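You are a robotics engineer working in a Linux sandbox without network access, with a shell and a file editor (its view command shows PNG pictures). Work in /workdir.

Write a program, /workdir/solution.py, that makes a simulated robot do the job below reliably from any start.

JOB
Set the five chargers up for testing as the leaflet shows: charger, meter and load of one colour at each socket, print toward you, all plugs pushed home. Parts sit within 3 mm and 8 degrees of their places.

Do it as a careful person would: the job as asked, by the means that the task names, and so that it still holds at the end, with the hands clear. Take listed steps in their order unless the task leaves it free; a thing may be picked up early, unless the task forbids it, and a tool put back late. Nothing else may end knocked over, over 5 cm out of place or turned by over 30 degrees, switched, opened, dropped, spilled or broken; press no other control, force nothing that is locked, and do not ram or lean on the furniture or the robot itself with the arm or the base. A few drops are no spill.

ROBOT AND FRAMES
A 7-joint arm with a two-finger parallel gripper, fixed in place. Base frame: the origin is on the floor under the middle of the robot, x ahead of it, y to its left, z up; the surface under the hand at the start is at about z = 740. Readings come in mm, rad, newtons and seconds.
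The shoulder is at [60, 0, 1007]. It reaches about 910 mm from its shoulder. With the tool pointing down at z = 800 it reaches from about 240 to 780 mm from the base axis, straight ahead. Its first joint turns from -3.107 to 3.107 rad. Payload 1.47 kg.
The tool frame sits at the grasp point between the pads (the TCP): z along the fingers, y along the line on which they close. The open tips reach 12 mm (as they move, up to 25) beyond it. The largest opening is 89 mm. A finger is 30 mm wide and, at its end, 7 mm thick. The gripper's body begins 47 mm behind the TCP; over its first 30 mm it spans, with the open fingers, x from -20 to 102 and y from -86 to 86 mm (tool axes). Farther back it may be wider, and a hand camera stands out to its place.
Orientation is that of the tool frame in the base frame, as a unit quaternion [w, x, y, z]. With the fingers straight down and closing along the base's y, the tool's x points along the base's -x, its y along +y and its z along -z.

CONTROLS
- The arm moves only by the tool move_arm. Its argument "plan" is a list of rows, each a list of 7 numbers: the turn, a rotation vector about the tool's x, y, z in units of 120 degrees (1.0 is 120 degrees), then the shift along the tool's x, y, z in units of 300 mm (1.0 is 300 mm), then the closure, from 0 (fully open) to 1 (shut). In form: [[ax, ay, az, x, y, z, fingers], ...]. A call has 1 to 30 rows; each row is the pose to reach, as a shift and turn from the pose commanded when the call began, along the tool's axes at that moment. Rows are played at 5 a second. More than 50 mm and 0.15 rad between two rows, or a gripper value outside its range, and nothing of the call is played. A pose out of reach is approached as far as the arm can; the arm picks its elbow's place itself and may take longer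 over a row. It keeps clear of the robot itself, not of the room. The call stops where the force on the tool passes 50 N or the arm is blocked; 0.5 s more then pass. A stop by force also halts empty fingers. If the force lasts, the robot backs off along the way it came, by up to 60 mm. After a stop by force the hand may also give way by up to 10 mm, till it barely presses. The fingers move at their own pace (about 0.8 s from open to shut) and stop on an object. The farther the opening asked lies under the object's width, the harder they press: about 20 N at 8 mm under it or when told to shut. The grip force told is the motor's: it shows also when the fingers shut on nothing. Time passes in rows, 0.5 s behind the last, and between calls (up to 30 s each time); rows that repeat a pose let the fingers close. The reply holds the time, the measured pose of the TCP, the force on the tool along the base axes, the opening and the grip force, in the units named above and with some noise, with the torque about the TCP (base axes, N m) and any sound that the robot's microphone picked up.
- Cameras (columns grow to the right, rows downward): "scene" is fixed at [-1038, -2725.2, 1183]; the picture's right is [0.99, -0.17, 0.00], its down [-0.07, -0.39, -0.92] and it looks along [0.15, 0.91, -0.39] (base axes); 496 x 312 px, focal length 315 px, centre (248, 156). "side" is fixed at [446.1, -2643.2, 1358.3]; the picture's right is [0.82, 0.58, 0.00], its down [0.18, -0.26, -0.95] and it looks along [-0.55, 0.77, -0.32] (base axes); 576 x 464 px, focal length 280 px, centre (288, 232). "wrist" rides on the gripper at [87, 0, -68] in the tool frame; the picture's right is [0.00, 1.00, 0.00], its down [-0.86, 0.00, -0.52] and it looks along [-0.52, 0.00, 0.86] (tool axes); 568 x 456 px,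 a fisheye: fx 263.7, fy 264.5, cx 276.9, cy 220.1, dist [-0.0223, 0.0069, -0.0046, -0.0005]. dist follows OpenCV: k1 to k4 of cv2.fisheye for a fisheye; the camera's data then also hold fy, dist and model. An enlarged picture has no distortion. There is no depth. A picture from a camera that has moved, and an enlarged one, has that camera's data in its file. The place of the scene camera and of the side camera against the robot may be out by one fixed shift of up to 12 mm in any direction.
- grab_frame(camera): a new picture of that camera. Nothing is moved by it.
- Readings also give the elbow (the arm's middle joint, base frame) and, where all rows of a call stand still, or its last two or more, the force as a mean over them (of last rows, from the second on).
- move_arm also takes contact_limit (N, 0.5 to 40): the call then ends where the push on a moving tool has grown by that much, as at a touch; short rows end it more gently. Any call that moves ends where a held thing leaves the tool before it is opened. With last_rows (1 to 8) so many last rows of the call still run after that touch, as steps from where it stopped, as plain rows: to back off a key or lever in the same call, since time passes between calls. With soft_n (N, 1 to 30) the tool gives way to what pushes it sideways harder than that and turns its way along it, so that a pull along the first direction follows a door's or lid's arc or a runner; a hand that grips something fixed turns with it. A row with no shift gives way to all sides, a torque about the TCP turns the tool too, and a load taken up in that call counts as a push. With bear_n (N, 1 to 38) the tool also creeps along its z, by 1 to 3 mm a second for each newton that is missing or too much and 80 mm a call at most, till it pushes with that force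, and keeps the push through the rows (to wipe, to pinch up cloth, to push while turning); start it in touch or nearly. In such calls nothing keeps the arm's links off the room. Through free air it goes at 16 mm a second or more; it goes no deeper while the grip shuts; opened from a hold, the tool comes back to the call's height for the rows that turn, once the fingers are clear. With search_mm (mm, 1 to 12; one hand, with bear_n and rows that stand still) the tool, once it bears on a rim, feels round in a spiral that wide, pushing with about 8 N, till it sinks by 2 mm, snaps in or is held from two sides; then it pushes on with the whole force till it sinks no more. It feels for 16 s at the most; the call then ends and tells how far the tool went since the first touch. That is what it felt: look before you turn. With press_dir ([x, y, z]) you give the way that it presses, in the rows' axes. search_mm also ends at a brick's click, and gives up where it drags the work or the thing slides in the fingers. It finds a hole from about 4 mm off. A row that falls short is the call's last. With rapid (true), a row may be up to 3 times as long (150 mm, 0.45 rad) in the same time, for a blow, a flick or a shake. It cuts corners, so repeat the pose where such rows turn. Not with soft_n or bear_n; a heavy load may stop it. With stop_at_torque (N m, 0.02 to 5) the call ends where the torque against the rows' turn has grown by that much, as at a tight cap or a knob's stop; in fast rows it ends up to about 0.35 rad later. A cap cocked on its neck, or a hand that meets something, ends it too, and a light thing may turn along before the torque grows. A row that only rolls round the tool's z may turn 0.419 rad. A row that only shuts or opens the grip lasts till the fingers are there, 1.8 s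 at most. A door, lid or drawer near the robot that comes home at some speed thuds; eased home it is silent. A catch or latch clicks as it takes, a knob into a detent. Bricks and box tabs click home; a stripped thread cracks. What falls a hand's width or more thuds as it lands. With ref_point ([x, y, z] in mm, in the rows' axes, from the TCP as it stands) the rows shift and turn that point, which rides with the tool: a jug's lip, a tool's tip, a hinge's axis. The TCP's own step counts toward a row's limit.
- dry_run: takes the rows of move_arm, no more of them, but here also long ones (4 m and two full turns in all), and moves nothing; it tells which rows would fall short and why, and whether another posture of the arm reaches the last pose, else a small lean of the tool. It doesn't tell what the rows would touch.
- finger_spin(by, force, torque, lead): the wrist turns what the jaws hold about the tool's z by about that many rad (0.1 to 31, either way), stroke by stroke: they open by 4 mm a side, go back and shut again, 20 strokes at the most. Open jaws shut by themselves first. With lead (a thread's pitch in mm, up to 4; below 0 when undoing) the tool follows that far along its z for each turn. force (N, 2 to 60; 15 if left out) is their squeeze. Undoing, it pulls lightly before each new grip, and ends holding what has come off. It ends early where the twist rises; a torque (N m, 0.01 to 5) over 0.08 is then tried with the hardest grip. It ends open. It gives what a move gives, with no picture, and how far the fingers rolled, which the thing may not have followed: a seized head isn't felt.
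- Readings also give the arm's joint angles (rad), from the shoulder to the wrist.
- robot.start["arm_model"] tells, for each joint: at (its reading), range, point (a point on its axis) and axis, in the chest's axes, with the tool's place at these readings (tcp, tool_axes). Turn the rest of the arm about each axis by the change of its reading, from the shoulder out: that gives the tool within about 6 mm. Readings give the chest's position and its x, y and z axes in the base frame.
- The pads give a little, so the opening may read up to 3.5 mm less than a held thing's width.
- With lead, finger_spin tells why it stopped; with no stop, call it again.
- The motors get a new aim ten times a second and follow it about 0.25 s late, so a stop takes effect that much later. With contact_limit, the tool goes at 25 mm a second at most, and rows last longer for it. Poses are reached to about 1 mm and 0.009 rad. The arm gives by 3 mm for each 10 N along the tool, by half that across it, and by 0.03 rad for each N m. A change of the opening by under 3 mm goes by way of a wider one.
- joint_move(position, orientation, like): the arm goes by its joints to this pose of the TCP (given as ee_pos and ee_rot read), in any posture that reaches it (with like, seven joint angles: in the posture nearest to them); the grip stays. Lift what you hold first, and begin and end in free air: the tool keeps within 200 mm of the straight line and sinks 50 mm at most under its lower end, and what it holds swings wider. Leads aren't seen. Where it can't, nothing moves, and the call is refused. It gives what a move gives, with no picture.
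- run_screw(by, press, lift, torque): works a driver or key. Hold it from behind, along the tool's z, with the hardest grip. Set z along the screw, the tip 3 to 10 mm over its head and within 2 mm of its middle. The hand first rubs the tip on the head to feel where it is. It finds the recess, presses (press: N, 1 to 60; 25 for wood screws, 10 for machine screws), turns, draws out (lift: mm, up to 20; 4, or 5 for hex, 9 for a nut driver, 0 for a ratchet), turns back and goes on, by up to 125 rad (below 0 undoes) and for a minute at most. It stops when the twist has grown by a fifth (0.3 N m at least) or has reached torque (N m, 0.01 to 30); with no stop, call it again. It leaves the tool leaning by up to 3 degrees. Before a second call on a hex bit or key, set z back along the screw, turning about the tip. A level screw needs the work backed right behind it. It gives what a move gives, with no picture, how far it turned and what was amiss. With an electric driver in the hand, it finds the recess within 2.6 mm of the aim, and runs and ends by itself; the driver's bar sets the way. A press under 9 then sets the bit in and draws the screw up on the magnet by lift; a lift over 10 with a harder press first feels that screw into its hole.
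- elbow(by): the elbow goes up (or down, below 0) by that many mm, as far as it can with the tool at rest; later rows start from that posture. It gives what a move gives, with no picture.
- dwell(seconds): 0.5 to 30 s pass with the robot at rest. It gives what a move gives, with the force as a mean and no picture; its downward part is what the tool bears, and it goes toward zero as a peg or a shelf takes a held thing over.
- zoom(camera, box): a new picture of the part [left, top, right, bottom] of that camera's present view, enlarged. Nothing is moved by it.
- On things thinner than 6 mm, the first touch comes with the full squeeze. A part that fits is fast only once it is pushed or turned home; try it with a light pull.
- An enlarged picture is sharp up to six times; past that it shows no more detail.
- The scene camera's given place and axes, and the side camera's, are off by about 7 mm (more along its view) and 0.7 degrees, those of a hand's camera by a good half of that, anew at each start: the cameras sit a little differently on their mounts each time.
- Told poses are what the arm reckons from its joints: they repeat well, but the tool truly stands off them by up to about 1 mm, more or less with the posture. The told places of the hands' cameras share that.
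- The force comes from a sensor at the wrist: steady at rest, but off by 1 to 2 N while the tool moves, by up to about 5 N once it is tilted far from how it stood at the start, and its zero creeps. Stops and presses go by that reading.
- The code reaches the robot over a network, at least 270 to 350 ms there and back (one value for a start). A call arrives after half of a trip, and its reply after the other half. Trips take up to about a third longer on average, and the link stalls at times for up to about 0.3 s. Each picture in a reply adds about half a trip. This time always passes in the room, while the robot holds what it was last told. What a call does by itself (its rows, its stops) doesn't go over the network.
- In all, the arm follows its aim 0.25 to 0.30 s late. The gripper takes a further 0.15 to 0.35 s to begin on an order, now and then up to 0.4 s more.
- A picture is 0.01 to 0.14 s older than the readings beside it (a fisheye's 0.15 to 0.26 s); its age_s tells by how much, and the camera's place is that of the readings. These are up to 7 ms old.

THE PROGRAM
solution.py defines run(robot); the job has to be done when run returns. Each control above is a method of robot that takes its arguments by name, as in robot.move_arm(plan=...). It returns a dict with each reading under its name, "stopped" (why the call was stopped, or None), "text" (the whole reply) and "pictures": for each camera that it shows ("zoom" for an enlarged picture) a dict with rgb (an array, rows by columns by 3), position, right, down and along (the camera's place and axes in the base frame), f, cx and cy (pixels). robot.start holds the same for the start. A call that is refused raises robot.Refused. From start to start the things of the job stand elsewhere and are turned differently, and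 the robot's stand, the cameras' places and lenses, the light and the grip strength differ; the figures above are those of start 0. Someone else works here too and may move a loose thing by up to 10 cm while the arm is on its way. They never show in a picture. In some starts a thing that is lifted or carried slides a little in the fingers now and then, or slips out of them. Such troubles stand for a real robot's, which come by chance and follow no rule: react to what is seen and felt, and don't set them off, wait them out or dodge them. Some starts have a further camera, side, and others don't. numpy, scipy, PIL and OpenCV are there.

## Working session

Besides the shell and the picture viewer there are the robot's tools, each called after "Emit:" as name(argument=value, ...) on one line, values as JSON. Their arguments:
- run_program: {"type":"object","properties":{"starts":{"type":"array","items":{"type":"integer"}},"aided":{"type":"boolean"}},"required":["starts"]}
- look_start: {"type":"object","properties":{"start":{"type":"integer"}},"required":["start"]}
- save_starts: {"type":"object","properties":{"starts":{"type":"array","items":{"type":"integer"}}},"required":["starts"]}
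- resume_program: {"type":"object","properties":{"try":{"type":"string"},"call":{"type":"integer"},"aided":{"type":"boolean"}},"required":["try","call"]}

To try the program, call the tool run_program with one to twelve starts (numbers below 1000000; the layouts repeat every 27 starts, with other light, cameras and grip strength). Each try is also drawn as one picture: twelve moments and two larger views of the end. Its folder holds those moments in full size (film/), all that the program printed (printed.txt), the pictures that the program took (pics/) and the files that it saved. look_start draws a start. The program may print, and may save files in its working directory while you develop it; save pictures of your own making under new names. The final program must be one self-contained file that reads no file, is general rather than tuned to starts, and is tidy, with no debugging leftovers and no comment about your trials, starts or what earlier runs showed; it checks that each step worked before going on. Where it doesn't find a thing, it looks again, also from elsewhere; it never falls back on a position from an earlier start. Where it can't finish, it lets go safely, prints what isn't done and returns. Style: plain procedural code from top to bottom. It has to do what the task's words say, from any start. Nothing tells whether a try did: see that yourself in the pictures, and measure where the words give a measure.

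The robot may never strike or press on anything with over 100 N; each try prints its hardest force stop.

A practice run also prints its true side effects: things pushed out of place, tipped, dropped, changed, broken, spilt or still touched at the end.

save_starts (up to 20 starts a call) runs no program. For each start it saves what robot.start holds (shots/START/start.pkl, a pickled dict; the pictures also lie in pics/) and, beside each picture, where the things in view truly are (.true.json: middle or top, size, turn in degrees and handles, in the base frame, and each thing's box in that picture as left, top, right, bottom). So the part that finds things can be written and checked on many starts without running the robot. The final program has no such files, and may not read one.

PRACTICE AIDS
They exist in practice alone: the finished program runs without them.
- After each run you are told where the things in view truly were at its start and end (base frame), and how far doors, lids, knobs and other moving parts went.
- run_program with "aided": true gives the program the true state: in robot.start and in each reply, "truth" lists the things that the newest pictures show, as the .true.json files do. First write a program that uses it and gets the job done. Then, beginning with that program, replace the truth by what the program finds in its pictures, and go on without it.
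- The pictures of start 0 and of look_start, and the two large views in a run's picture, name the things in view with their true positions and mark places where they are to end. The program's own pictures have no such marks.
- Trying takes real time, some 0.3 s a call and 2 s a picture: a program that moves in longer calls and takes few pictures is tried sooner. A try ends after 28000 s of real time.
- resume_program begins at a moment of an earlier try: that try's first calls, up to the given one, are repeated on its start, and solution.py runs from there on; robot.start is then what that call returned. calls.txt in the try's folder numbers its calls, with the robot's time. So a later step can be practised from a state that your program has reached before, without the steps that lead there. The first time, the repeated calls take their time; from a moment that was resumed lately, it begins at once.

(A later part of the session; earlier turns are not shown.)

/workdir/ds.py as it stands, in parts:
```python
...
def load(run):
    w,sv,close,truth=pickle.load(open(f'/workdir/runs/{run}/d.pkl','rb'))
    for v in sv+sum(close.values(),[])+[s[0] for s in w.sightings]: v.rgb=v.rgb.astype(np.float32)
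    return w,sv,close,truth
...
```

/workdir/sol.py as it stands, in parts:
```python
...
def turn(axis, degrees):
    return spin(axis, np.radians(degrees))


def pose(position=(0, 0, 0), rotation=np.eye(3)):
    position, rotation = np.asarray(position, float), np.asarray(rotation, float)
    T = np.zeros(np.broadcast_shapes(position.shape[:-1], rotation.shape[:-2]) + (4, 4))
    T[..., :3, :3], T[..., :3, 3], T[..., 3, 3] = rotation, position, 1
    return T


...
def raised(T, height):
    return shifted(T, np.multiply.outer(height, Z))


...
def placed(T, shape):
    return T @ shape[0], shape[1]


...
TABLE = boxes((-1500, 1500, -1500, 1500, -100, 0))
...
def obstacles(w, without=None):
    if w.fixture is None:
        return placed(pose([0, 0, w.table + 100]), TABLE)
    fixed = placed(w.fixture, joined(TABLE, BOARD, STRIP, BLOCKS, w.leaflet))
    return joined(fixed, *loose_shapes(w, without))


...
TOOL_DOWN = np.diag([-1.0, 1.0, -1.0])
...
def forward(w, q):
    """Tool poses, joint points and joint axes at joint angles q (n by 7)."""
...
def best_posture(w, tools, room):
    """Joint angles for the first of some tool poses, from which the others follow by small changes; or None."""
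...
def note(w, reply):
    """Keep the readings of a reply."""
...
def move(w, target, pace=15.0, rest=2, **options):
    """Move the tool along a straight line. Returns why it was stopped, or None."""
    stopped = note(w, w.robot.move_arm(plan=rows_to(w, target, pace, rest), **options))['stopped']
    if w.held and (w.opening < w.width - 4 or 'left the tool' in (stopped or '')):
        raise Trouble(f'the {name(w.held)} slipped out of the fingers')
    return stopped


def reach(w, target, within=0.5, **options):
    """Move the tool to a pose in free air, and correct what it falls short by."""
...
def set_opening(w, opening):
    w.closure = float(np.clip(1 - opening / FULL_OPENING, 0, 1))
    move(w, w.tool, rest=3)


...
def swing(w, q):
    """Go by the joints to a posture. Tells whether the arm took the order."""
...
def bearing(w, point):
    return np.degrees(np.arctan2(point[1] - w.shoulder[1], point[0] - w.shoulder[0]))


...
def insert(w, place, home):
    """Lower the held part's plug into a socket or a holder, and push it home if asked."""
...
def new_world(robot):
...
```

```bash
cd /workdir && ls runs | tail -20; ls runs/013_start0; ls runs/013_start0/pics | wc -l; ls runs/013_start0/pics | sed 's/^[0-9]*_//' | sort | uniq -c; awk '{print $NF}' runs/013_start0/calls.txt | sort | uniq -c | sort -rn | head; tail -3 runs/013_start0/calls.txt; cat runs/013_start0/log.txt | cut -c1-220 | head -150
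```

```text
002_start1
004_start0
005_start0
007_start0
008_start0
009_start0
010_start5
011_start5
012_start0
012_start22
012_start6
012_start8
013_start0
013_start6
calls.txt
film
film.png
log.txt
pics
printed.txt
solution.py
234
      1 scene.json
      1 scene.png
      1 side.json
      1 side.png
     16 wrist.json
     16 wrist.png
     99 zoom.json
     99 zoom.png
    297 move_arm
    208 joint_move
     99 zoom
     96 dwell
     15 grab_frame
713 1315.3 s move_arm
714 1317.3 s move_arm
715 1318.7 s move_arm
refused it found no way there; nothing moved [ 0.49 -0.84 -0.34  2.56 -1.42  0.45 -2.3 ] [-0.36 -1.19  0.87  3.   -2.62 -0.23 -1.94]
refused it found no way there; nothing moved [ 0.06 -1.02  0.27  2.78 -2.05  0.11 -2.08] [-0.15 -1.1   0.57  2.89 -2.32 -0.06 -2.03]
refused it found no way there; nothing moved [ 0.06 -1.02  0.27  2.78 -2.05  0.11 -2.08] [-0.37 -1.22  0.71  2.89 -2.78 -0.36 -1.94]
refused it found no way there; nothing moved [ 0.06 -1.02  0.27  2.78 -2.05  0.11 -2.08] [-0.15 -1.12  0.49  2.84 -2.41 -0.12 -2.01]
refused it found no way there; nothing moved [-0.04 -1.07  0.38  2.81 -2.25 -0.   -2.03] [-0.15 -1.12  0.49  2.84 -2.41 -0.12 -2.01]
refused it found no way there; nothing moved [-0.04 -1.07  0.38  2.81 -2.25 -0.   -2.03] [-0.19 -1.08  0.41  2.64 -2.4  -0.19 -1.86]
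calibration 0.15 10 [-0.1  5.1  4.2] 739.9913893252674
leaflet 0.55 [154.  29.   0.] -0.07
refused it found no way there; nothing moved [-0.77  0.35 -0.1   1.59 -0.09  1.24  1.91] [-0.93 -0.94  0.55  2.93  0.57  0.95  2.71]
refused it found no way there; nothing moved [-0.83 -0.3   0.21  2.26  0.23  1.09  2.32] [-0.93 -0.94  0.55  2.93  0.57  0.95  2.71]
refused it found no way there; nothing moved [-0.9  -0.78  0.46  2.76  0.48  0.98  2.62] [-0.93 -0.94  0.55  2.93  0.57  0.95  2.71]
refused it found no way there; nothing moved [-0.9  -0.78  0.46  2.76  0.48  0.98  2.62] [-0.88 -0.97  0.41  2.83  0.42  1.09  2.79]
refused it found no way there; nothing moved [-0.9  -0.78  0.46  2.76  0.48  0.98  2.62] [-0.89 -0.88  0.44  2.8   0.45  1.04  2.7 ]
refused it found no way there; nothing moved [-0.9  -0.83  0.46  2.78  0.48  1.01  2.65] [-0.89 -0.88  0.44  2.8   0.45  1.04  2.7 ]
found blue meter 0.87 3 ([-150.0, -65.0, 47.0], 'z', [-0.0, 0.0, 1.0], 'print', [-1.0, 0.03, -0.0])
found green charger 0.85 3 ([-187.0, 178.0, 20.0], 'z', [0.92, -0.4, 0.0], 'print', [-0.0, 0.0, 1.0])
found red charger 0.87 3 ([-107.0, 232.0, 25.0], 'z', [0.39, -0.92, 0.0], 'print', [-0.01, 0.0, 1.0])
found yellow meter 0.92 3 ([-150.0, 0.0, 47.0], 'z', [-0.0, -0.0, 1.0], 'print', [-1.0, 0.01, -0.0])
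found green meter 0.86 3 ([-150.0, 130.0, 46.0], 'z', [0.0, 0.0, 1.0], 'print', [-1.0, -0.0, 0.0])
found red meter 0.96 3 ([-150.0, -130.0, 47.0], 'z', [-0.0, 0.0, 1.0], 'print', [-1.0, 0.0, -0.0])
found blue charger 0.88 3 ([-121.0, 473.0, 12.0], 'z', [0.37, 0.93, 0.0], 'print', [-0.01, -0.0, 1.0])
found red load 0.91 3 ([65.0, -311.0, 37.0], 'z', [0.0, 0.0, 1.0], 'print', [0.12, -0.99, 0.0])
found green load 0.85 3 ([-16.0, -338.0, 37.0], 'z', [0.01, -0.0, 1.0], 'print', [0.99, 0.16, -0.01])
found yellow load 0.82 3 ([-74.0, -184.0, 36.0], 'z', [0.0, 0.0, 1.0], 'print', [0.37, 0.93, -0.01])
found yellow charger 0.84 3 ([-225.0, 290.0, 17.0], 'z', [-0.03, 1.0, -0.0], 'print', [-0.31, -0.0, 0.95])
found blue load 0.91 3 ([-119.0, -337.0, 37.0], 'z', [0.0, -0.0, 1.0], 'print', [-0.43, 0.9, 0.0])
found white charger 0.77 3 ([49.0, 252.0, 19.0], 'z', [-0.59, -0.81, 0.01], 'print', [-0.0, 0.01, 1.0])
found white meter 0.94 3 ([-150.0, 65.0, 47.0], 'z', [-0.0, 0.0, 1.0], 'print', [-1.0, 0.01, -0.0])
found white load 0.86 3 ([-192.0, -279.0, 37.0], 'z', [0.0, 0.0, 1.0], 'print', [-0.0, -1.0, 0.0])
370 blue charger -> goal cost 2.3 36.0 50.0 [30, 60]
  second look 0.96 110 0.2 0.4
  gripped 36.0 20 [0.2 0.2 0. ]
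  in hand 0.96 [0.12 0.4  0.87] [ 0.5  0.  -0. ] ink 0.0
  lowered 10.1 [ 1.8 -0.3 -4.9] stopped in row 6: the force on the tool changed by as much as was asked; the commanded pose now lies on the row's line, as far along as the tool got
  press 26.0 {} [-0.8  0.6 15.4] [87.1, -187.1, 1236.9] | joints allow a turn about the tool's z of: [2.269, -5.76] | chest position: [-0.3, -0.2, 1007.0] | chest axes: [[1.0, 0.0, 0.0003], [0.0, 1.0, 0.0], [-0.0003, 0.0
  home True [ 0.1  3.1 -3.6]
422 yellow charger -> goal cost 2.3 36.0 50.0 [62, 30]
  second look 0.95 122 0.3 0.4
  gripped 36.0 20 [0.2 0.  0. ]
  in hand 1.0 [-0.21 -0.14  0.09] [ 0.2 -0.  -0. ] ink 1.0
  lowered 10.2 [ 1.7 -0.3 -4.9] stopped in row 6: the force on the tool changed by as much as was asked; the commanded pose now lies on the row's line, as far along as the tool got
  press 26.0 {} [-3.4  3.1 19. ] ow: [152.1, -13.0, 1290.2] | joints allow a turn about the tool's z of: [1.571, -4.363] | chest position: [-0.4, -0.0, 1007.0] | chest axes: [[1.0, 0.0, 0.0004], [0.0, 1.0, -0.0002], [-0.
  home False [ 0.6  4.2 -5.3]
476 green charger -> flat cost 2.2 36.0 50.0 [0, 0]
  second look 0.97 120 0.2 0.6
  gripped 36.0 20 [ 0.2 -0.1 -0.1]
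  in hand 0.98 [ 0.02 -0.19 -0.69] [-0.4 -0.   0. ] ink 1.0
531 green charger -> goal cost 2.8 36.0 50.0 [30, 60]
  second look 0.91 62 0.7 0.7
  gripped 36.0 20 [ 0.6  0.2 -0.3]
  in hand 0.96 [0.2  0.12 0.7 ] [-0.2  0.  -0. ] ink 0.0
  lowered 9.6 [ 1.7 -0.3 -5.1] stopped in row 6: the force on the tool changed by as much as was asked; the commanded pose now lies on the row's line, as far along as the tool got
  press 26.0 {} [-1.4  2.6 16.4] 0, -33.0, 1296.0] | joints allow a turn about the tool's z of: [5.934, 0.0] | chest position: [-0.3, -0.1, 1007.0] | chest axes: [[1.0, 0.0, 0.0003], [0.0, 1.0, -0.0001], [-0.0003, 0.0001
  home True [ 0.6  6.4 -6.1]
572 white charger -> holder cost 3.7 36.0 50.0 [40, 50]
  second look 0.8 108 0.3 0.2
  gripped 36.0 20 [ 0.7 -0.1 -0.1]
  in hand 0.98 [ 0.08  0.51 -0.71] [-1.6 -0.  -0. ] ink 1.0
  lowered -0.1 [0.7 0.  0.2] stopped in row 10: the force on the tool changed by as much as was asked; the commanded pose now lies on the row's line, as far along as the tool got
630 white charger -> goal cost 0.0 36.0 50.0 [0, 0]
  second look 0.99 110 0.7 0.7
  gripped 36.0 20 [0.5 0.1 0.2]
  in hand 0.7 [0.11 0.97 0.95] [-0.3 -0.  -0. ] ink 1.0
  lowered 11.4 [ 3.   0.8 -4.6] stopped in row 6: the force on the tool changed by as much as was asked; the commanded pose now lies on the row's line, as far along as the tool got
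  press 26.0 {} [-2.2 -0.3 17.8]  18.1, 1287.0] | joints allow a turn about the tool's z of: [2.967, -3.316] | chest position: [-0.3, -0.2, 1007.0] | chest axes: [[1.0, 0.0, 0.0004], [0.0, 1.0, 0.0001], [-0.0004, -0.0001
  home True [-0.3  3.6 -6.2]
673 red charger -> flat cost 4.5 36.0 50.0 [0, 0]
  second look 0.35 120 0.5 0.6
TROUBLE the red charger is not where it was
found red charger 0.94 3 ([-107.0, 231.0, 20.0], 'z', [0.36, -0.93, 0.0], 'print', [-0.0, 0.0, 1.0])
730 red charger -> flat cost 6.2 46.0 60.0 [10, 10]
  second look 0.23 103 0.1 0.2
TROUBLE the red charger is not where it was
found red charger 0.84 3 ([-107.0, 244.0, 20.0], 'z', [0.29, -0.96, -0.0], 'print', [-0.0, -0.0, 1.0])
790 red charger -> flat cost 5.1 46.0 60.0 [10, 10]
  second look 0.98 103 0.2 0.8
  gripped 46.1 20 [ 0.  -0.1 -0.1]
  in hand 0.94 [0.01 0.79 0.03] [-0.  -0.  -0.3] ink 1.0
828 red charger -> goal cost 2.3 36.0 50.0 [30, 60]
  second look 0.97 110 0.2 0.3
  gripped 36.0 19 [ 0.  -0.2 -0.3]
  in hand 0.98 [0.16 0.38 0.61] [0.4 0.  0. ] ink 0.0
  lowered 10.9 [ 1.4 -0.3 -4.3] stopped in row 6: the force on the tool changed by as much as was asked; the commanded pose now lies on the row's line, as far along as the tool got
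  press 26.0 {} [-2.9  2.1 18.1] elbow: [119.1, -22.0, 1298.0] | joints allow a turn about the tool's z of: [6.109, 0.0] | chest position: [-0.3, -0.1, 1007.0] | chest axes: [[1.0, 0.0, 0.0004], [0.0, 1.0, -0.0001], [-0.
  home False [ 0.2  4.3 -3.8]
878 red meter -> goal cost 0.0 24.0 38.0 [0, 0]
  second look 0.98 91 0.1 0.2
  gripped 23.9 20 [0.1 0.  0. ]
  in hand 0.84 [ 0.38 -0.17  0.01] [-0.1  0.  -0. ] ink 0.7
  lowered 4.4 [ 0.1  0.1 -0.3] None
  press 12.0 {} [-2.9  0.  11.9] [128.1, -3.9, 1297.1] | joints allow a turn about the tool's z of: [3.142, -2.793] | chest position: [-0.2, -0.2, 1007.0] | chest axes: [[1.0, 0.0, 0.0003], [0.0, 1.0, 0.0], [-0.0003, 0.0
  home True [0.4 2.5 2.9]
925 green meter -> goal cost 0.0 24.0 38.0 [0, 0]
  second look 0.98 91 0.1 0.3
  gripped 23.9 20 [-0.3  0.  -0.6]
  in hand 0.94 [ 0.29 -0.7   0.72] [0.6 0.  0. ] ink 0.9
  lowered 4.6 [-0.1  0.1 -0.6] None
  press 12.0 {} [-2.9  1.1 11.5] -26.3, 1292.0] | joints allow a turn about the tool's z of: [3.316, -2.793] | chest position: [-0.2, -0.1, 1007.0] | chest axes: [[1.0, 0.0, 0.0003], [0.0, 1.0, -0.0001], [-0.0003, 0.0001
  home True [ 0.4  2.  -0.4]
970 blue meter -> goal cost 0.0 24.0 38.0 [0, 0]
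  second look 0.97 91 0.3 0.5
  gripped 23.9 20 [-0.1  0.  -0.5]
  in hand 0.85 [ 0.07 -0.38 -0.08] [ 0.3 -0.   0. ] ink 0.9
  lowered 4.4 [-0.1  0.1 -1.1] None
  press 12.0 {} [-3.2  0.3 11.9] [128.9, -3.9, 1297.1] | joints allow a turn about the tool's z of: [2.967, -2.967] | chest position: [-0.3, -0.2, 1007.0] | chest axes: [[1.0, 0.0, 0.0003], [0.0, 1.0, 0.0], [-0.0003, 0.0
  home True [0.4 1.9 0. ]
1012 yellow meter -> goal cost 0.0 24.0 38.0 [0, 0]
  second look 0.98 91 0.1 0.4
  gripped 23.9 20 [ 0.   0.3 -0.5]
  in hand 0.86 [ 0.2  -0.53 -0.29] [ 0.5  0.  -0. ] ink 0.8
  lowered 4.9 [ 0.1  0.4 -0.1] None
  press 12.0 {} [-2.   2.  11.7] -37.7, 1287.1] | joints allow a turn about the tool's z of: [3.491, -2.618] | chest position: [-0.2, -0.1, 1007.0] | chest axes: [[1.0, 0.0, 0.0003], [0.0, 1.0, -0.0001], [-0.0003, 0.0001
  home True [0.5 1.6 3.3]
1057 white meter -> goal cost 0.0 24.0 38.0 [0, 0]
  second look 0.92 91 0.2 0.3
  gripped 23.9 20 [ 0.3  0.3 -0.9]
  in hand 0.67 [ 0.09  1.43 -0.21] [1.7 0.  0. ] ink 1.0
  lowered 4.5 [ 2.9  0.  -0.4] None
  press 12.0 {} [-1.4  0.1 11.9]  [132.0, 8.8, 1296.0] | joints allow a turn about the tool's z of: [2.967, -3.142] | chest position: [-0.2, -0.2, 1007.0] | chest axes: [[1.0, 0.0, 0.0002], [0.0, 1.0, 0.0], [-0.0002, 0.0
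  home True [-0.1  2.4  0.3]
1101 red load -> goal cost 0.1 28.0 42.0 [0, 0]
  second look 0.97 186 0.3 0.1
  gripped 28.0 20 [ 0.3  0.2 -0.8]
  in hand 0.96 [ 0.19 -0.28 -0.84] [-0.4  0.   0. ] ink 1.0
  lowered 4.4 [ 0.4  0.1 -0.9] None
  press 12.0 {} [-0.7  0.4 11.2] [103.0, -6.0, 1300.9] | joints allow a turn about the tool's z of: [3.142, -2.793] | chest position: [-0.2, -0.2, 1007.0] | chest axes: [[1.0, 0.0, 0.0002], [0.0, 1.0, 0.0], [-0.0002, 0.0
  home True [1.  2.8 2.6]
1143 green load -> goal cost 0.1 28.0 42.0 [0, 0]
  second look 0.94 185 0.3 0.7
  gripped 28.0 20 [ 0.6  0.2 -0.4]
  in hand 0.88 [ 0.11 -0.73 -0.75] [-0.3 -0.   0. ] ink 1.0
  lowered 3.9 [ 0.1  0.1 -0.7] None
  press 12.0 {} [-1.7  1.4 11.6] -17.1, 1299.0] | joints allow a turn about the tool's z of: [3.316, -2.793] | chest position: [-0.2, -0.1, 1007.0] | chest axes: [[1.0, 0.0, 0.0002], [0.0, 1.0, -0.0001], [-0.0002, 0.0001
  home True [ 0.8  2.6 -0.2]
1188 blue load -> goal cost 0.1 28.0 42.0 [0, 0]
  second look 0.92 184 0.2 0.3
  gripped 28.0 20 [ 0.2  0.  -0.6]
  in hand 0.93 [ 0.21 -0.59 -0.58] [0.2 0.  0. ] ink 1.0
  lowered 4.1 [-0.1  0.1 -0.8] None
  press 12.0 {} [-2.3 -0.2 12.4]  [103.2, 1.0, 1302.0] | joints allow a turn about the tool's z of: [2.967, -2.967] | chest position: [-0.2, -0.2, 1007.0] | chest axes: [[1.0, 0.0, 0.0003], [0.0, 1.0, 0.0], [-0.0003, 0.0
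  home True [ 0.3  2.7 -0.4]
1226 yellow load -> goal cost 0.1 28.0 42.0 [0, 0]
  second look 0.92 185 0.7 0.5
  gripped 28.0 20 [ 0.2 -0.1 -0.3]
  in hand 0.83 [-0.04 -0.82 -0.75] [-0.5 -0.  -0. ] ink 1.0
  lowered 4.9 [-0.1  0.7  0.7] None
  press 12.0 {} [-1.2  1.5 11.3] -31.3, 1294.9] | joints allow a turn about the tool's z of: [3.491, -2.618] | chest position: [-0.2, -0.1, 1007.0] | chest axes: [[1.0, 0.0, 0.0002], [0.0, 1.0, -0.0001], [-0.0002, 0.0001
  home True [0.9 1.8 3.8]
1271 white load -> goal cost 0.1 28.0 42.0 [0, 0]
  second look 0.94 185 0.2 0.2
```

```bash
cd /workdir && cat ds.py mont.py truth_list.py; cat runs/013_start0/printed.txt | cut -c1-300 | head -60; awk '$2>665 && $2<800' runs/013_start0/calls.txt | grep -n zoom; ls runs/013_start0/pics | head -5; ls shots/0 shots/0/pics; python3 -c "
import json;d=json.load(open('shots/0/pics/000_scene.true.json'));print(json.dumps(d)[:1500])"
```

```text
import sys; sys.path.insert(0,'/workdir')
import pickle, numpy as np, glob
from sol import *
import sol
def load(run):
    w,sv,close,truth=pickle.load(open(f'/workdir/runs/{run}/d.pkl','rb'))
    for v in sv+sum(close.values(),[])+[s[0] for s in w.sightings]: v.rgb=v.rgb.astype(np.float32)
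    return w,sv,close,truth
NAMES={'wall charger':'charger','usb meter':'meter','test load':'load'}
def kind_of(n):
    for k,v in NAMES.items():
        if n.endswith(k): return v,n.split()[0]
def grey_of(w,views):
    pts=apply(w.fixture,np.array([[x,y,8] for x in np.arange(-200,100,10) for y in np.arange(-380,380,10)]))
    out=[]
    for v in views:
        px=project(v,pts); ok=(np.abs(px-v.centre)<170).all(1)&~hidden(v.camera[:3,3],pts,joined(hand_in(v),placed(w.fixture,joined(STRIP,BLOCKS))))
        out.append(np.median(sample(v.rgb,px[ok]),0))
    return np.array(out)
def draw(view,model,T,im=None,col=(0,255,0),room=None):
    if im is None: im=view.rgb.astype(np.uint8)[...,::-1].copy()
    pts,ac,off,st=find_edges(view,model,T,hand_in(view) if room is None else joined(hand_in(view),room),0.8)
    for p,s,o in zip(project(view,pts),st,off):
        cv2.circle(im,(int(p[0]*16),int(p[1]*16)),24,col if s>0.3 and abs(o)<0.4 else (255,0,255),-1,cv2.LINE_AA,4)
    return im
def err(kind,T,t):
    m=KINDS[kind]; c=corners(placed(T,m.solid)); 
    mid=apply(T,[0,0,(m.height-m.plug)/2])
    return np.round(mid-t['centre'],1), round(np.degrees(np.arccos(T[2,2])),1), t['tilt'], round(np.degrees(np.arctan2(T[1,0],T[0,0])),1), t['yaw']
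import cv2,numpy as np,sys
def mont(files,out,cols=3,size=568,flip=False):
    ims=[]
    for f in files:
        im=cv2.imread(f) if isinstance(f,str) else f
        if flip: im=im[::-1,::-1]
        s=size/max(im.shape[:2]); im=cv2.resize(im,None,fx=s,fy=s,interpolation=cv2.INTER_AREA if s<1 else cv2.INTER_CUBIC)
        c=np.zeros((size,size,3),np.uint8); c[:im.shape[0],:im.shape[1]]=im[:size,:size]
        if isinstance(f,str): cv2.putText(c,f.split('/')[-1][:-4],(4,18),0,.55,(0,255,255),1)
        ims.append(c)
    while len(ims)%cols: ims.append(ims[0]*0)
    cv2.imwrite(out,np.vstack([np.hstack(ims[i:i+cols]) for i in range(0,len(ims),cols)]))
if __name__=='__main__':
    mont(sys.argv[4:],sys.argv[1],int(sys.argv[2]),int(sys.argv[3]))
import json, sys, numpy as np
def load(s):
    th={}
    for c in ('scene','wrist','side'):
        try:
            for t in json.load(open(f'/workdir/shots/{s}/pics/000_{c}.true.json'))['things']: th[t['name']]=t
        except Exception as e: pass
    return th
if __name__=='__main__':
  for s in range(40):
    th=load(s)
    out=[]
    for k,v in th.items():
        if 'charger' in k and 'leaf' not in k or 'load' in k or ('meter' in k and (v['tilt']!=0 or v['foot_top_z'][0]!=752)):
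            n=k.split(); out.append(f"{n[0][0]}{n[2][0].upper()}:{v['tilt']}/{int(v['foot_top_z'][0]-740)}-{int(v['foot_top_z'][1]-740)}")
    print(s,' '.join(out))
  print(set(k for s in range(40) for k in load(s)))
  print(set(k for s in range(40) for v in load(s).values() for k in v))
  print([v for v in load(1).values() if 'leaf' in v['name'] or 'board' in v['name']])
TROUBLE the red charger is not where it was
TROUBLE the red charger is not where it was
not done: []
real 1733
12:367 697.8 s zoom
26:381 719.6 s zoom
29:384 725.7 s zoom
32:387 729.9 s zoom
40:395 760.0 s zoom
54:409 780.4 s zoom
57:412 785.0 s zoom
60:415 790.2 s zoom
000_scene.json
000_scene.png
000_side.json
000_side.png
000_wrist.json
shots/0:
pics
start.pkl

shots/0/pics:
000_scene.json
000_scene.png
000_scene.true.json
000_side.json
000_side.png
000_side.true.json
000_wrist.json
000_wrist.png
000_wrist.true.json
{"time_s": 0.0, "things": [{"name": "white wall charger", "centre": [557.0, 194.0, 760.0], "size": [36.0, 24.0, 65.0], "yaw": 144.0, "tilt": 90, "foot_top_z": [748.0, 772.0]}, {"name": "blue wall charger", "centre": [377.0, 399.0, 752.0], "size": [36.0, 24.0, 65.0], "yaw": -22.0, "tilt": 90, "foot_top_z": [740.0, 764.0]}, {"name": "red wall charger", "centre": [392.0, 175.0, 765.0], "size": [36.0, 24.0, 65.0], "yaw": -157.0, "tilt": 90, "foot_top_z": [753.0, 777.0]}, {"name": "green wall charger", "centre": [307.0, 117.0, 760.0], "size": [36.0, 24.0, 65.0], "yaw": -113.0, "tilt": 90, "foot_top_z": [748.0, 772.0]}, {"name": "yellow wall charger", "centre": [278.0, 216.0, 757.0], "size": [36.0, 24.0, 65.0], "yaw": 2.0, "tilt": 91, "foot_top_z": [740.0, 775.0]}, {"name": "white usb meter", "centre": [353.0, 0.0, 782.0], "size": [24.0, 14.0, 60.0], "yaw": -90.0, "tilt": 0, "foot_top_z": [752.0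, 812.0]}, {"name": "blue usb meter", "centre": [353.0, -130.0, 782.0], "size": [24.0, 14.0, 60.0], "yaw": -90.0, "tilt": 0, "foot_top_z": [752.0, 812.0]}, {"name": "red usb meter", "centre": [353.0, -195.0, 782.0], "size": [24.0, 14.0, 60.0], "yaw": -90.0, "tilt": 0, "foot_top_z": [752.0, 812.0]}, {"name": "green usb meter", "centre": [353.0, 65.0, 782.0], "size": [24.0, 14.0, 60.0], "yaw": -90.0, "tilt": 0, "foot_top_z": [752.0, 812.0]}, {"name": "yellow usb meter", "centre": [353.0, -65.0, 782.0], "size": [24.0, 14.0, 60.0], "yaw": -90.0, "tilt": 0, "foot_top_z": [752.0, 812.0]}, {"name":
```

```bash
cd /workdir && grep -n zoom runs/013_start0/calls.txt | awk -F: '{print NR": "$2}' | sed -n 68,80p; ls runs/013_start0/pics | sed -n 165,200p | tr '\n' ' '
```

```text
68: 367 697.8 s zoom
69: 381 719.6 s zoom
70: 384 725.7 s zoom
71: 387 729.9 s zoom
72: 395 760.0 s zoom
73: 409 780.4 s zoom
74: 412 785.0 s zoom
75: 415 790.2 s zoom
76: 419 803.8 s zoom
77: 427 820.0 s zoom
78: 439 839.6 s zoom
79: 449 859.6 s zoom
80: 466 891.8 s zoom
439_wrist.json 439_wrist.png 442_zoom.json 442_zoom.png 445_zoom.json 445_zoom.png 449_zoom.json 449_zoom.png 457_zoom.json 457_zoom.png 463_wrist.json 463_wrist.png 466_wrist.json 466_wrist.png 469_wrist.json 469_wrist.png 472_zoom.json 472_zoom.png 475_zoom.json 475_zoom.png 478_zoom.json 478_zoom.png 482_zoom.json 482_zoom.png 491_zoom.json 491_zoom.png 503_zoom.json 503_zoom.png 514_zoom.json 514_zoom.png 531_zoom.json 531_zoom.png 541_zoom.json 541_zoom.png 557_zoom.json 557_zoom.png 
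```

```bash
cd /workdir && ls runs/013_start0/pics | grep png | tr '\n' ' '
```

```text
000_scene.png 000_side.png 000_wrist.png 003_wrist.png 007_zoom.png 022_zoom.png 026_zoom.png 029_zoom.png 033_zoom.png 036_zoom.png 040_zoom.png 043_zoom.png 049_zoom.png 054_zoom.png 058_wrist.png 062_wrist.png 065_wrist.png 069_wrist.png 073_wrist.png 076_wrist.png 080_wrist.png 084_wrist.png 101_zoom.png 105_zoom.png 108_zoom.png 113_zoom.png 117_zoom.png 120_zoom.png 124_zoom.png 127_zoom.png 131_zoom.png 134_zoom.png 138_zoom.png 142_zoom.png 146_zoom.png 149_zoom.png 153_zoom.png 156_zoom.png 160_zoom.png 163_zoom.png 167_zoom.png 170_zoom.png 174_zoom.png 178_zoom.png 182_zoom.png 185_zoom.png 188_zoom.png 192_zoom.png 195_zoom.png 198_zoom.png 202_zoom.png 205_zoom.png 210_zoom.png 213_zoom.png 216_zoom.png 221_zoom.png 224_zoom.png 227_zoom.png 231_zoom.png 234_zoom.png 237_zoom.png 241_zoom.png 244_zoom.png 247_zoom.png 254_zoom.png 258_zoom.png 261_zoom.png 267_zoom.png 278_zoom.png 294_zoom.png 309_zoom.png 326_zoom.png 338_zoom.png 347_zoom.png 356_zoom.png 374_zoom.png 388_zoom.png 401_zoom.png 411_zoom.png 428_zoom.png 433_wrist.png 436_wrist.png 439_wrist.png 442_zoom.png 445_zoom.png 449_zoom.png 457_zoom.png 463_wrist.png 466_wrist.png 469_wrist.png 472_zoom.png 475_zoom.png 478_zoom.png 482_zoom.png 491_zoom.png 503_zoom.png 514_zoom.png 531_zoom.png 541_zoom.png 557_zoom.png 569_zoom.png 583_zoom.png 595_zoom.png 612_zoom.png 625_zoom.png 640_zoom.png 652_zoom.png 667_zoom.png 675_zoom.png 689_zoom.png 701_zoom.png 715_zoom.png 724_zoom.png 740_zoom.png 751_zoom.png 765_zoom.png 779_zoom.png 
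```

```bash
cd /workdir && P=runs/013_start0/pics; python3 mont.py v/m.png 3 400 $P/428_zoom.png $P/442_zoom.png $P/457_zoom.png $P/472_zoom.png $P/482_zoom.png $P/491_zoom.png
```

```text
(no output)
```

View /workdir/v/m.png

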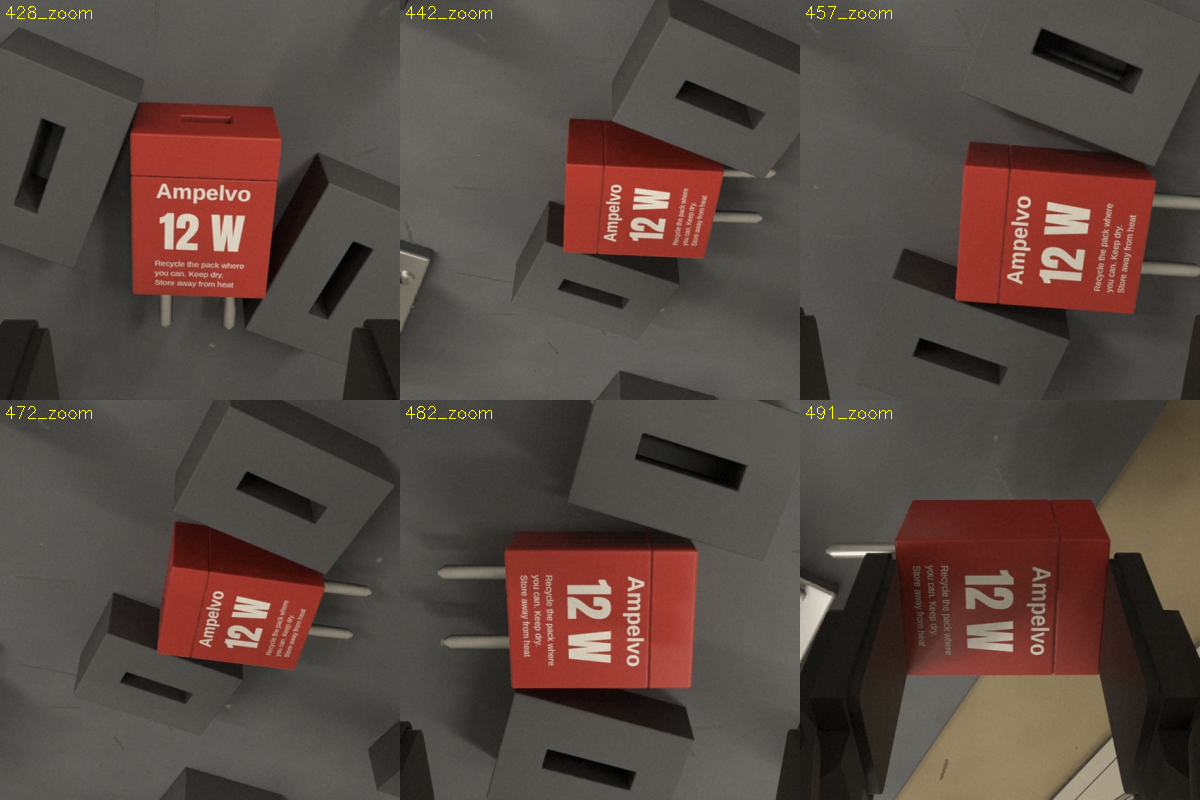

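```bash
cd /workdir && cp solution.py stub_old.py && cat > solution.py <<'EOF'
import sys; sys.path.insert(0,'/workdir')
import time,os,numpy as np
from sol import *
def run(robot):
    w=new_world(robot); room=obstacles(w)
    print(os.cpu_count(), os.getpid(), robot.start['ee_pos'])
    def go(p,R=TOOL_DOWN):
        q=best_posture(w,pose(p,R),placed(pose([0,0,700]),TABLE)); q0=w.joints.copy(); t0=w.reply['t']; c=time.process_time()
        note(w,robot.dwell(seconds=0.5)); t0=w.reply['t']
        ok=swing(w,q)
        print(ok,'dt %.2f'%(w.reply['t']-t0),'maxdq %.2f'%np.abs(q-q0).max(),(q-q0).round(2),'err',(w.joints-q).round(2), 'dist',np.linalg.norm(forward(w,q0[None])[0][0,:3,3]-p).round())
    if abs(robot.start['ee_pos'][0]-466.3)<1:
        go([450,-380,880]); print(w.reply['text']); go([450,380,1000],turn(Z,120)@TOOL_DOWN)
        return
    rng=np.random.default_rng(1); b=bearing(w,w.tool[:3,3])
    for i in range(14):
        a=b+rng.uniform(-45,45); p=turn(Z,a)@[rng.uniform(380,600),0,rng.uniform(900,1050)]+[60,0,0]
        go(p,turn(Z,a+rng.uniform(-100,100))@TOOL_DOWN)
EOF
```

```text
(no output)
```

Emit:
run_program(starts=[0,5])

```text
start 0: the program ran to its end; ended at 12 s after 4 calls; force stops 0; side effects: none; picture: runs/014_start0/film.png
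truly, at the start (base frame, mm): white wall charger middle [557.0, 194.0, 760.0], turned 144.0 degrees; blue wall charger middle [377.0, 399.0, 752.0], turned -22.0 degrees; red wall charger middle [392.0, 175.0, 765.0], turned -157.0 degrees; green wall charger middle [307.0, 117.0, 760.0], turned -113.0 degrees; yellow wall charger middle [278.0, 216.0, 757.0], turned 2.0 degrees; white usb meter middle [353.0, 0.0, 782.0], turned -90.0 degrees; blue usb meter middle [353.0, -130.0, 782.0], turned -90.0 degrees; red usb meter middle [353.0, -195.0, 782.0], turned -90.0 degrees; green usb meter middle [353.0, 65.0, 782.0], turned -90.0 degrees; yellow usb meter middle [353.0, -65.0, 782.0], turned -90.0 degrees; white test load middle [311.0, -344.0, 772.0], turned 0.0 degrees; blue test load middle [384.0, -402.0, 772.0], turned -155.0 degrees; red test load middle [568.0, -376.0, 772.0], turned 7.0 degrees; green test load middle [487.0, -403.0, 772.0], turned 100.0 degrees; yellow test load middle [429.0, -249.0, 772.0], turned 159.0 degrees; black test strip middle [503.0, -65.0, 769.0], turned -90.0 degrees
truly, at the end (base frame, mm): white wall charger middle [557.0, 194.0, 760.0], turned 144.0 degrees; blue wall charger middle [377.0, 399.0, 752.0], turned -22.0 degrees; red wall charger middle [392.0, 175.0, 765.0], turned -157.0 degrees; green wall charger middle [307.0, 117.0, 760.0], turned -113.0 degrees; yellow wall charger middle [278.0, 216.0, 757.0], turned 2.0 degrees; white usb meter middle [353.0, 0.0, 782.0], turned -90.0 degrees; green usb meter middle [353.0, 65.0, 782.0], turned -90.0 degrees; blue test load middle [384.0, -402.0, 772.0], turned -155.0 degrees; red test load middle [568.0, -376.0, 772.0], turned 7.0 degrees
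2 3345 [466.3, 94.1, 1006.0]
True dt 6.30 maxdq 4.80 [-2.37  0.95  1.11 -0.24  0.58 -0.43  4.8 ] err [-0.02  0.    0.02 -0.   -0.    0.    0.  ] dist 490.0
t: 7.5
ee_pos: [450.0, -380.2, 879.8]
ee_rot: [0.0, -0.001, 1.0, 0.002]
force: [0.2, 0.0, 0.1]
moment: [0.01, 0.03, 0.0]
width: 88.8
gripper_force: 0.1
joint angles: [-0.766, 0.339, -0.007, 1.862, 0.005, 0.942, 2.363]
elbow: [164.9, -102.1, 1266.0]
chest position: [0.0, -0.2, 1007.0]
chest axes: [[1.0, 0.0, 0.0], [0.0, 1.0, 0.0], [0.0, 0.0, 1.0]]
True dt 3.50 maxdq 1.51 [ 1.51 -0.1   0.04 -0.21 -0.01  0.31 -0.54] err [-0.02  0.    0.02 -0.   -0.    0.   -0.  ] dist 770.0

start 5: the program ran to its end; ended at 88 s after 28 calls; force stops 0; side effects: none; picture: runs/014_start5/film.png
truly, at the start (base frame, mm): white wall charger middle [259.0, 655.0, 760.0], turned -43.0 degrees; red wall charger middle [190.0, 501.0, 782.0], turned -45.0 degrees; green wall charger middle [184.0, 419.0, 760.0], turned -83.0 degrees; white usb meter middle [250.0, 320.0, 782.0], turned -45.0 degrees; blue usb meter middle [342.0, 228.0, 782.0], turned -45.0 degrees; red usb meter middle [387.0, 182.0, 782.0], turned -45.0 degrees; green usb meter middle [204.0, 366.0, 782.0], turned -45.0 degrees; yellow usb meter middle [296.0, 274.0, 782.0], turned -45.0 degrees; white test load middle [433.0, 33.0, 764.0], turned -101.0 degrees; blue test load middle [561.0, -42.0, 764.0], turned 20.0 degrees; red test load middle [614.0, 125.0, 772.0], turned -19.0 degrees; green test load middle [616.0, -19.0, 764.0], turned 73.0 degrees; yellow test load middle [522.0, 168.0, 776.0], turned -45.0 degrees; black test strip middle [402.0, 380.0, 769.0], turned -45.0 degrees; grey test board middle [363.0, 342.0, 754.0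], turned -45.0 degrees
truly, at the end (base frame, mm): blue usb meter middle [342.0, 228.0, 782.0], turned -45.0 degrees; red usb meter middle [387.0, 182.0, 782.0], turned -45.0 degrees; white test load middle [433.0, 33.0, 764.0], turned -101.0 degrees; blue test load middle [561.0, -42.0, 764.0], turned 20.0 degrees; red test load middle [614.0, 125.0, 772.0], turned -19.0 degrees; green test load middle [616.0, -19.0, 764.0], turned 73.0 degrees; yellow test load middle [522.0, 168.0, 776.0], turned -45.0 degrees; black test strip middle [402.0, 380.0, 769.0], turned -45.0 degrees; grey test board middle [363.0, 342.0, 754.0], turned -45.0 degrees; keypad phone middle [775.0, 266.0, 574.0], turned -45.0 degrees
2 3353 [404.0, 225.5, 1046.1]
True dt 5.80 maxdq 4.05 [-0.28  0.68  0.25 -0.46  0.11 -0.21  4.05] err [ 0. -0. -0. -0. -0.  0.  0.] dist 218.0
True dt 5.90 maxdq 4.23 [ 1.16 -0.63 -1.37  0.3  -0.23  0.17 -4.23] err [-0.    0.02 -0.01 -0.    0.02  0.   -0.01] dist 226.0
True dt 7.10 maxdq 5.39 [-2.1  -0.29  2.24  0.32  0.52  0.01  5.39] err [ 0.01  0.01 -0.01 -0.   -0.01 -0.    0.  ] dist 181.0
True dt 7.10 maxdq 5.42 [-0.22  0.92  0.18 -0.49 -0.74 -0.1  -5.42] err [ 0.01 -0.01 -0.01 -0.    0.01 -0.   -0.01] dist 240.0
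True dt 1.50 maxdq 0.43 [-0.18 -0.41 -0.28  0.4   0.36 -0.18  0.43] err [ 0.   -0.01 -0.01  0.01  0.01 -0.   -0.  ] dist 178.0
True dt 5.20 maxdq 3.73 [ 1.36 -0.14 -0.4   0.02  0.06  0.11  3.73] err [-0.07 -0.    0.07 -0.    0.    0.    0.  ] dist 426.0
True dt 5.30 maxdq 3.80 [ 0.68  0.32 -0.34 -0.41 -0.03  0.09 -3.8 ] err [-0.1   0.    0.12 -0.   -0.03  0.    0.02] dist 189.0
True dt 2.60 maxdq 1.20 [-1.2   0.19 -0.06 -0.26  0.    0.07  0.56] err [-0.  0.  0. -0. -0.  0.  0.] dist 668.0
True dt 5.00 maxdq 3.49 [ 0.66 -0.16  0.07  0.19 -0.01 -0.03  3.49] err [ 0.04 -0.   -0.04  0.    0.01 -0.   -0.01] dist 410.0
True dt 4.80 maxdq 3.34 [-0.59 -0.17 -0.35  0.28  0.05 -0.11 -3.34] err [-0.15 -0.01  0.15  0.   -0.02 -0.    0.01] dist 467.0
True dt 2.70 maxdq 0.78 [ 0.78  0.24  0.18 -0.37 -0.04  0.14 -0.67] err [-0.03  0.    0.04 -0.   -0.02  0.    0.01] dist 489.0
True dt 7.00 maxdq 4.53 [ 0.6  -0.25 -0.31  0.37  0.06 -0.12  4.53] err [-0.19 -0.    0.2  -0.   -0.02  0.    0.01] dist 182.0
True dt 3.00 maxdq 1.04 [-1.04  0.22 -0.05 -0.36  0.01  0.14 -0.13] err [ 0.02  0.   -0.02 -0.    0.01  0.   -0.  ] dist 549.0
True dt 6.10 maxdq 3.80 [-0.02  0.03  0.1   0.17 -0.03 -0.2  -3.8 ] err [-0.03  0.    0.03 -0.   -0.01  0.    0.01] dist 83.0
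```

View /workdir/runs/014_start0/film.png

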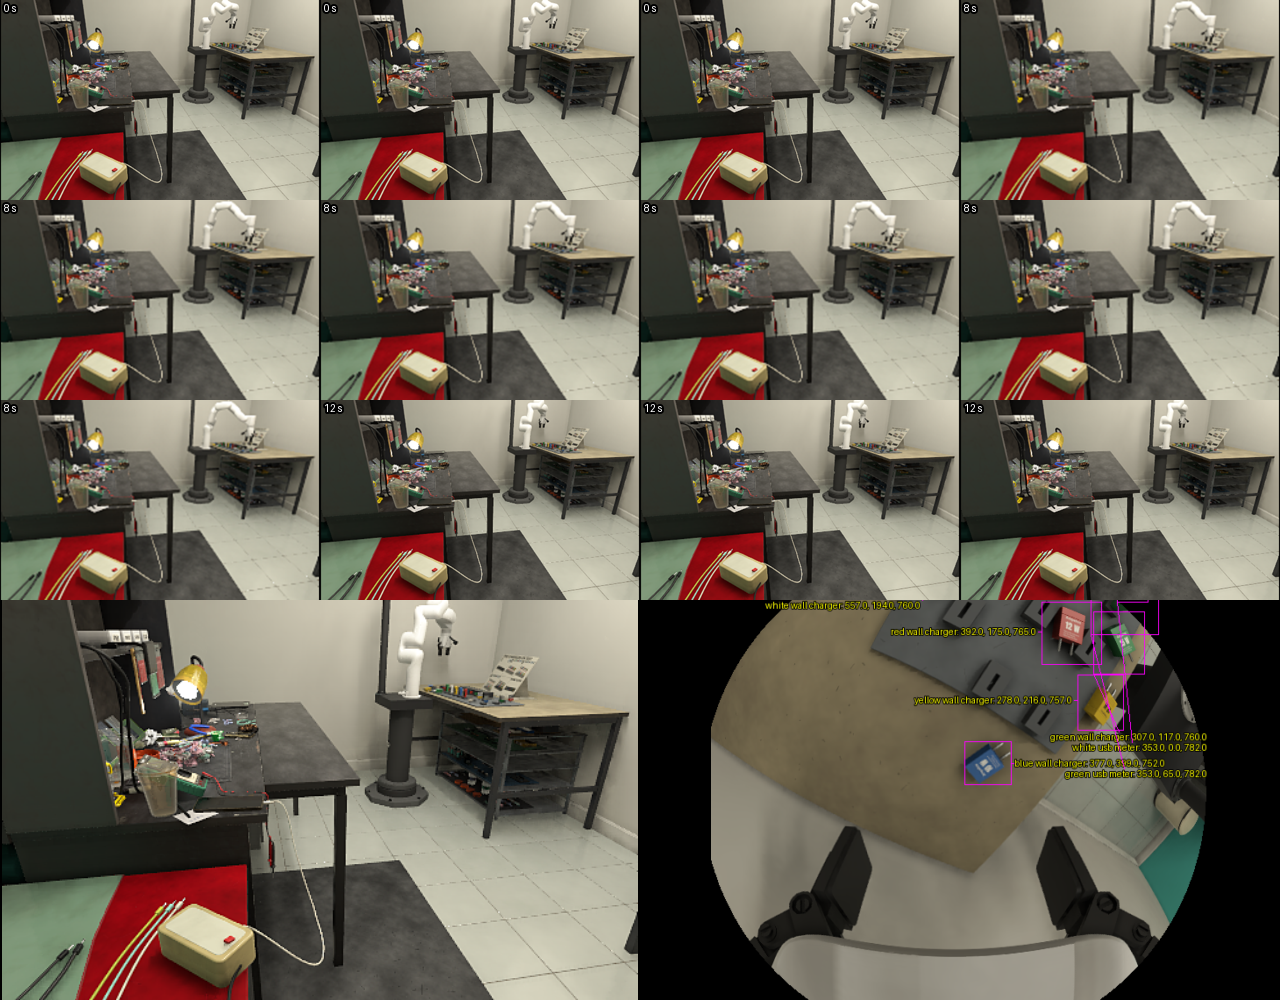

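```bash
cd /workdir && ls runs/014_start0/film; cat runs/014_start0/calls.txt; grep -h refused runs/013_start*/log.txt | cut -d'[' -f1 | sort | uniq -c
```

```text
00_0s.png
01_0s.png
02_0s.png
03_8s.png
04_8s.png
05_8s.png
06_8s.png
07_8s.png
08_8s.png
09_12s.png
10_12s.png
11_12s.png
1 1.2 s dwell
2 7.5 s joint_move
3 8.8 s dwell
4 12.3 s joint_move
     48 refused it found no way there; nothing moved 
```

```bash
cd /workdir && cat > dev.py <<'EOF'
"""Development harness: traces calls, and (aided) true movements."""
import sys; sys.path.insert(0,'/workdir')
import time,pickle,re,resource,traceback
import numpy as np
class Proxy:
    def __init__(s,robot,log,watch):
        s.r,s.log,s.start,s.Refused=robot,log,robot.start,robot.Refused
        s.aided='truth' in robot.start; s.true={}; s.n=0; s.watch=watch
        s.tr=open('trace.txt','w'); s.seen(robot.start,quiet=True)
    def seen(s,reply,quiet=False):
        for t in reply.get('truth') or []:
            if not isinstance(t,dict) or 'centre' not in t: continue
            old=s.true.get(t['name']); new=(*t['centre'],t['yaw'],t['tilt'])
            if old and not quiet and (np.abs(np.subtract(old[:3],new[:3])).max()>0.9 or abs((old[3]-new[3]+180)%360-180)>1.5 or abs(old[4]-new[4])>1.5):
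                print('      TRUE',t['name'],old,'->',new,file=s.tr,flush=True)
                s.true[t['name']]=new
            if not old: s.true[t['name']]=new
    def __getattr__(s,name):
        f=getattr(s.r,name)
        def call(**kw):
            args={k:v for k,v in kw.items() if k not in('plan','position','orientation','like','press_dir')}
            if 'plan' in kw: args['rows']=len(kw['plan']); args['to']=[round(v*300,1) for v in kw['plan'][-1][3:6]]+[round(kw['plan'][-1][6],2)]
            if 'like' in kw: args['like']=np.round(kw['like'],2).tolist()
            try: r=f(**kw)
            except s.Refused as e:
                print('   REFUSED',name,args,e,file=s.tr,flush=True); raise
            s.n+=1
            heard=re.search(r'heard.*',r['text'])
            print(s.n,r.get('t'),name,args,r.get('ee_pos'),r.get('ee_rot'),r.get('joint angles') if name=='joint_move' else '',r.get('force'),r.get('width'),(r.get('stopped') or '')[:70],heard.group(0) if heard else '',file=s.tr,flush=True)
            s.seen(r)
            if s.aided and s.watch(name):
                s.n+=1; s.seen(s.r.grab_frame(camera='scene'))
            return r
        return call
def harness(robot,main=None,watch=lambda w,name:False):
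    import sol
    t0=time.time(); keep={}; old=sol.new_world
    lines=open('log.txt','w')
    def log(*a):
        print(*a,file=lines,flush=True); print('#',*a,file=proxy.tr,flush=True)
    def nw(r):
        keep['w']=old(r); return keep['w']
    proxy=Proxy(robot,log,lambda name:watch(keep.get('w'),name))
    sol.new_world,sol.log=nw,log
    sol.print=lambda *a:(log('PRINT',*a),print(*a))
    try: (main or sol.run)(proxy)
    except Exception: log(traceback.format_exc()); raise
    finally:
        print('real',round(time.time()-t0),'cpu',round(time.process_time()),'MB',resource.getrusage(resource.RUSAGE_SELF).ru_maxrss//1024)
        if 'w' in keep:
            w=keep['w']; w.robot=None; w.reply={k:v for k,v in w.reply.items() if k!='pictures'}
            try: pickle.dump(w,open('w.pkl','wb'))
            except Exception as e: print(e)
EOF
cat > solution.py <<'EOF'
import sys; sys.path.insert(0,'/workdir')
import dev, sol
from sol import *
def main(robot):
    w=sol.new_world(robot)
    robot.grab_frame(camera='scene')
    c=np.array(robot.true['yellow usb meter'][:3])
    set_opening(w,40)
    reach(w,pose(c+[0,0,90],TOOL_DOWN),pace=30); reach(w,pose(c+[0,0,25],TOOL_DOWN)); set_opening(w,0)
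    move(w,raised(w.tool,30)); print(list(w.reply['pictures']), len(w.reply['truth'])); move(w,raised(w.tool,30)); robot.grab_frame(camera='scene')
def run(robot): dev.harness(robot,main)
EOF
```

```text
(no output)
```

Emit:
run_program(starts=[0], aided=true)

```text
start 0: the program ran to its end; ended at 19 s after 12 calls; force stops 0; side effects: test meter yellow is still touched; picture: runs/015_start0/film.png
truly, at the start (base frame, mm): white wall charger middle [557.0, 194.0, 760.0], turned 144.0 degrees; blue wall charger middle [377.0, 399.0, 752.0], turned -22.0 degrees; red wall charger middle [392.0, 175.0, 765.0], turned -157.0 degrees; green wall charger middle [307.0, 117.0, 760.0], turned -113.0 degrees; yellow wall charger middle [278.0, 216.0, 757.0], turned 2.0 degrees; white usb meter middle [353.0, 0.0, 782.0], turned -90.0 degrees; blue usb meter middle [353.0, -130.0, 782.0], turned -90.0 degrees; red usb meter middle [353.0, -195.0, 782.0], turned -90.0 degrees; green usb meter middle [353.0, 65.0, 782.0], turned -90.0 degrees; yellow usb meter middle [353.0, -65.0, 782.0], turned -90.0 degrees; white test load middle [311.0, -344.0, 772.0], turned 0.0 degrees; blue test load middle [384.0, -402.0, 772.0], turned -155.0 degrees; red test load middle [568.0, -376.0, 772.0], turned 7.0 degrees; green test load middle [487.0, -403.0, 772.0], turned 100.0 degrees; yellow test load middle [429.0, -249.0, 772.0], turned 159.0 degrees; black test strip middle [503.0, -65.0, 769.0], turned -90.0 degrees
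truly, at the end (base frame, mm): white wall charger middle [557.0, 194.0, 760.0], turned 144.0 degrees; blue wall charger middle [377.0, 399.0, 752.0], turned -22.0 degrees; red wall charger middle [392.0, 175.0, 765.0], turned -157.0 degrees; green wall charger middle [307.0, 117.0, 760.0], turned -113.0 degrees; yellow wall charger middle [278.0, 216.0, 757.0], turned 2.0 degrees; white usb meter middle [353.0, 0.0, 782.0], turned -90.0 degrees; blue usb meter middle [353.0, -130.0, 782.0], turned -90.0 degrees; red usb meter middle [353.0, -195.0, 782.0], turned -90.0 degrees; green usb meter middle [353.0, 65.0, 782.0], turned -90.0 degrees; yellow usb meter middle [353.0, -65.0, 843.0], turned -90.0 degrees; white test load middle [311.0, -344.0, 772.0], turned 0.0 degrees; blue test load middle [384.0, -402.0, 772.0], turned -155.0 degrees; red test load middle [568.0, -376.0, 772.0], turned 7.0 degrees; green test load middle [487.0, -403.0, 772.0], turned 100.0 degrees; yellow test load middle [429.0, -249.0, 772.0], turned 159.0 degrees; grey test board middle [448.0, -65.0, 754.0], turned -90.0 degrees
[] 16
real 22 cpu 1 MB 101
```

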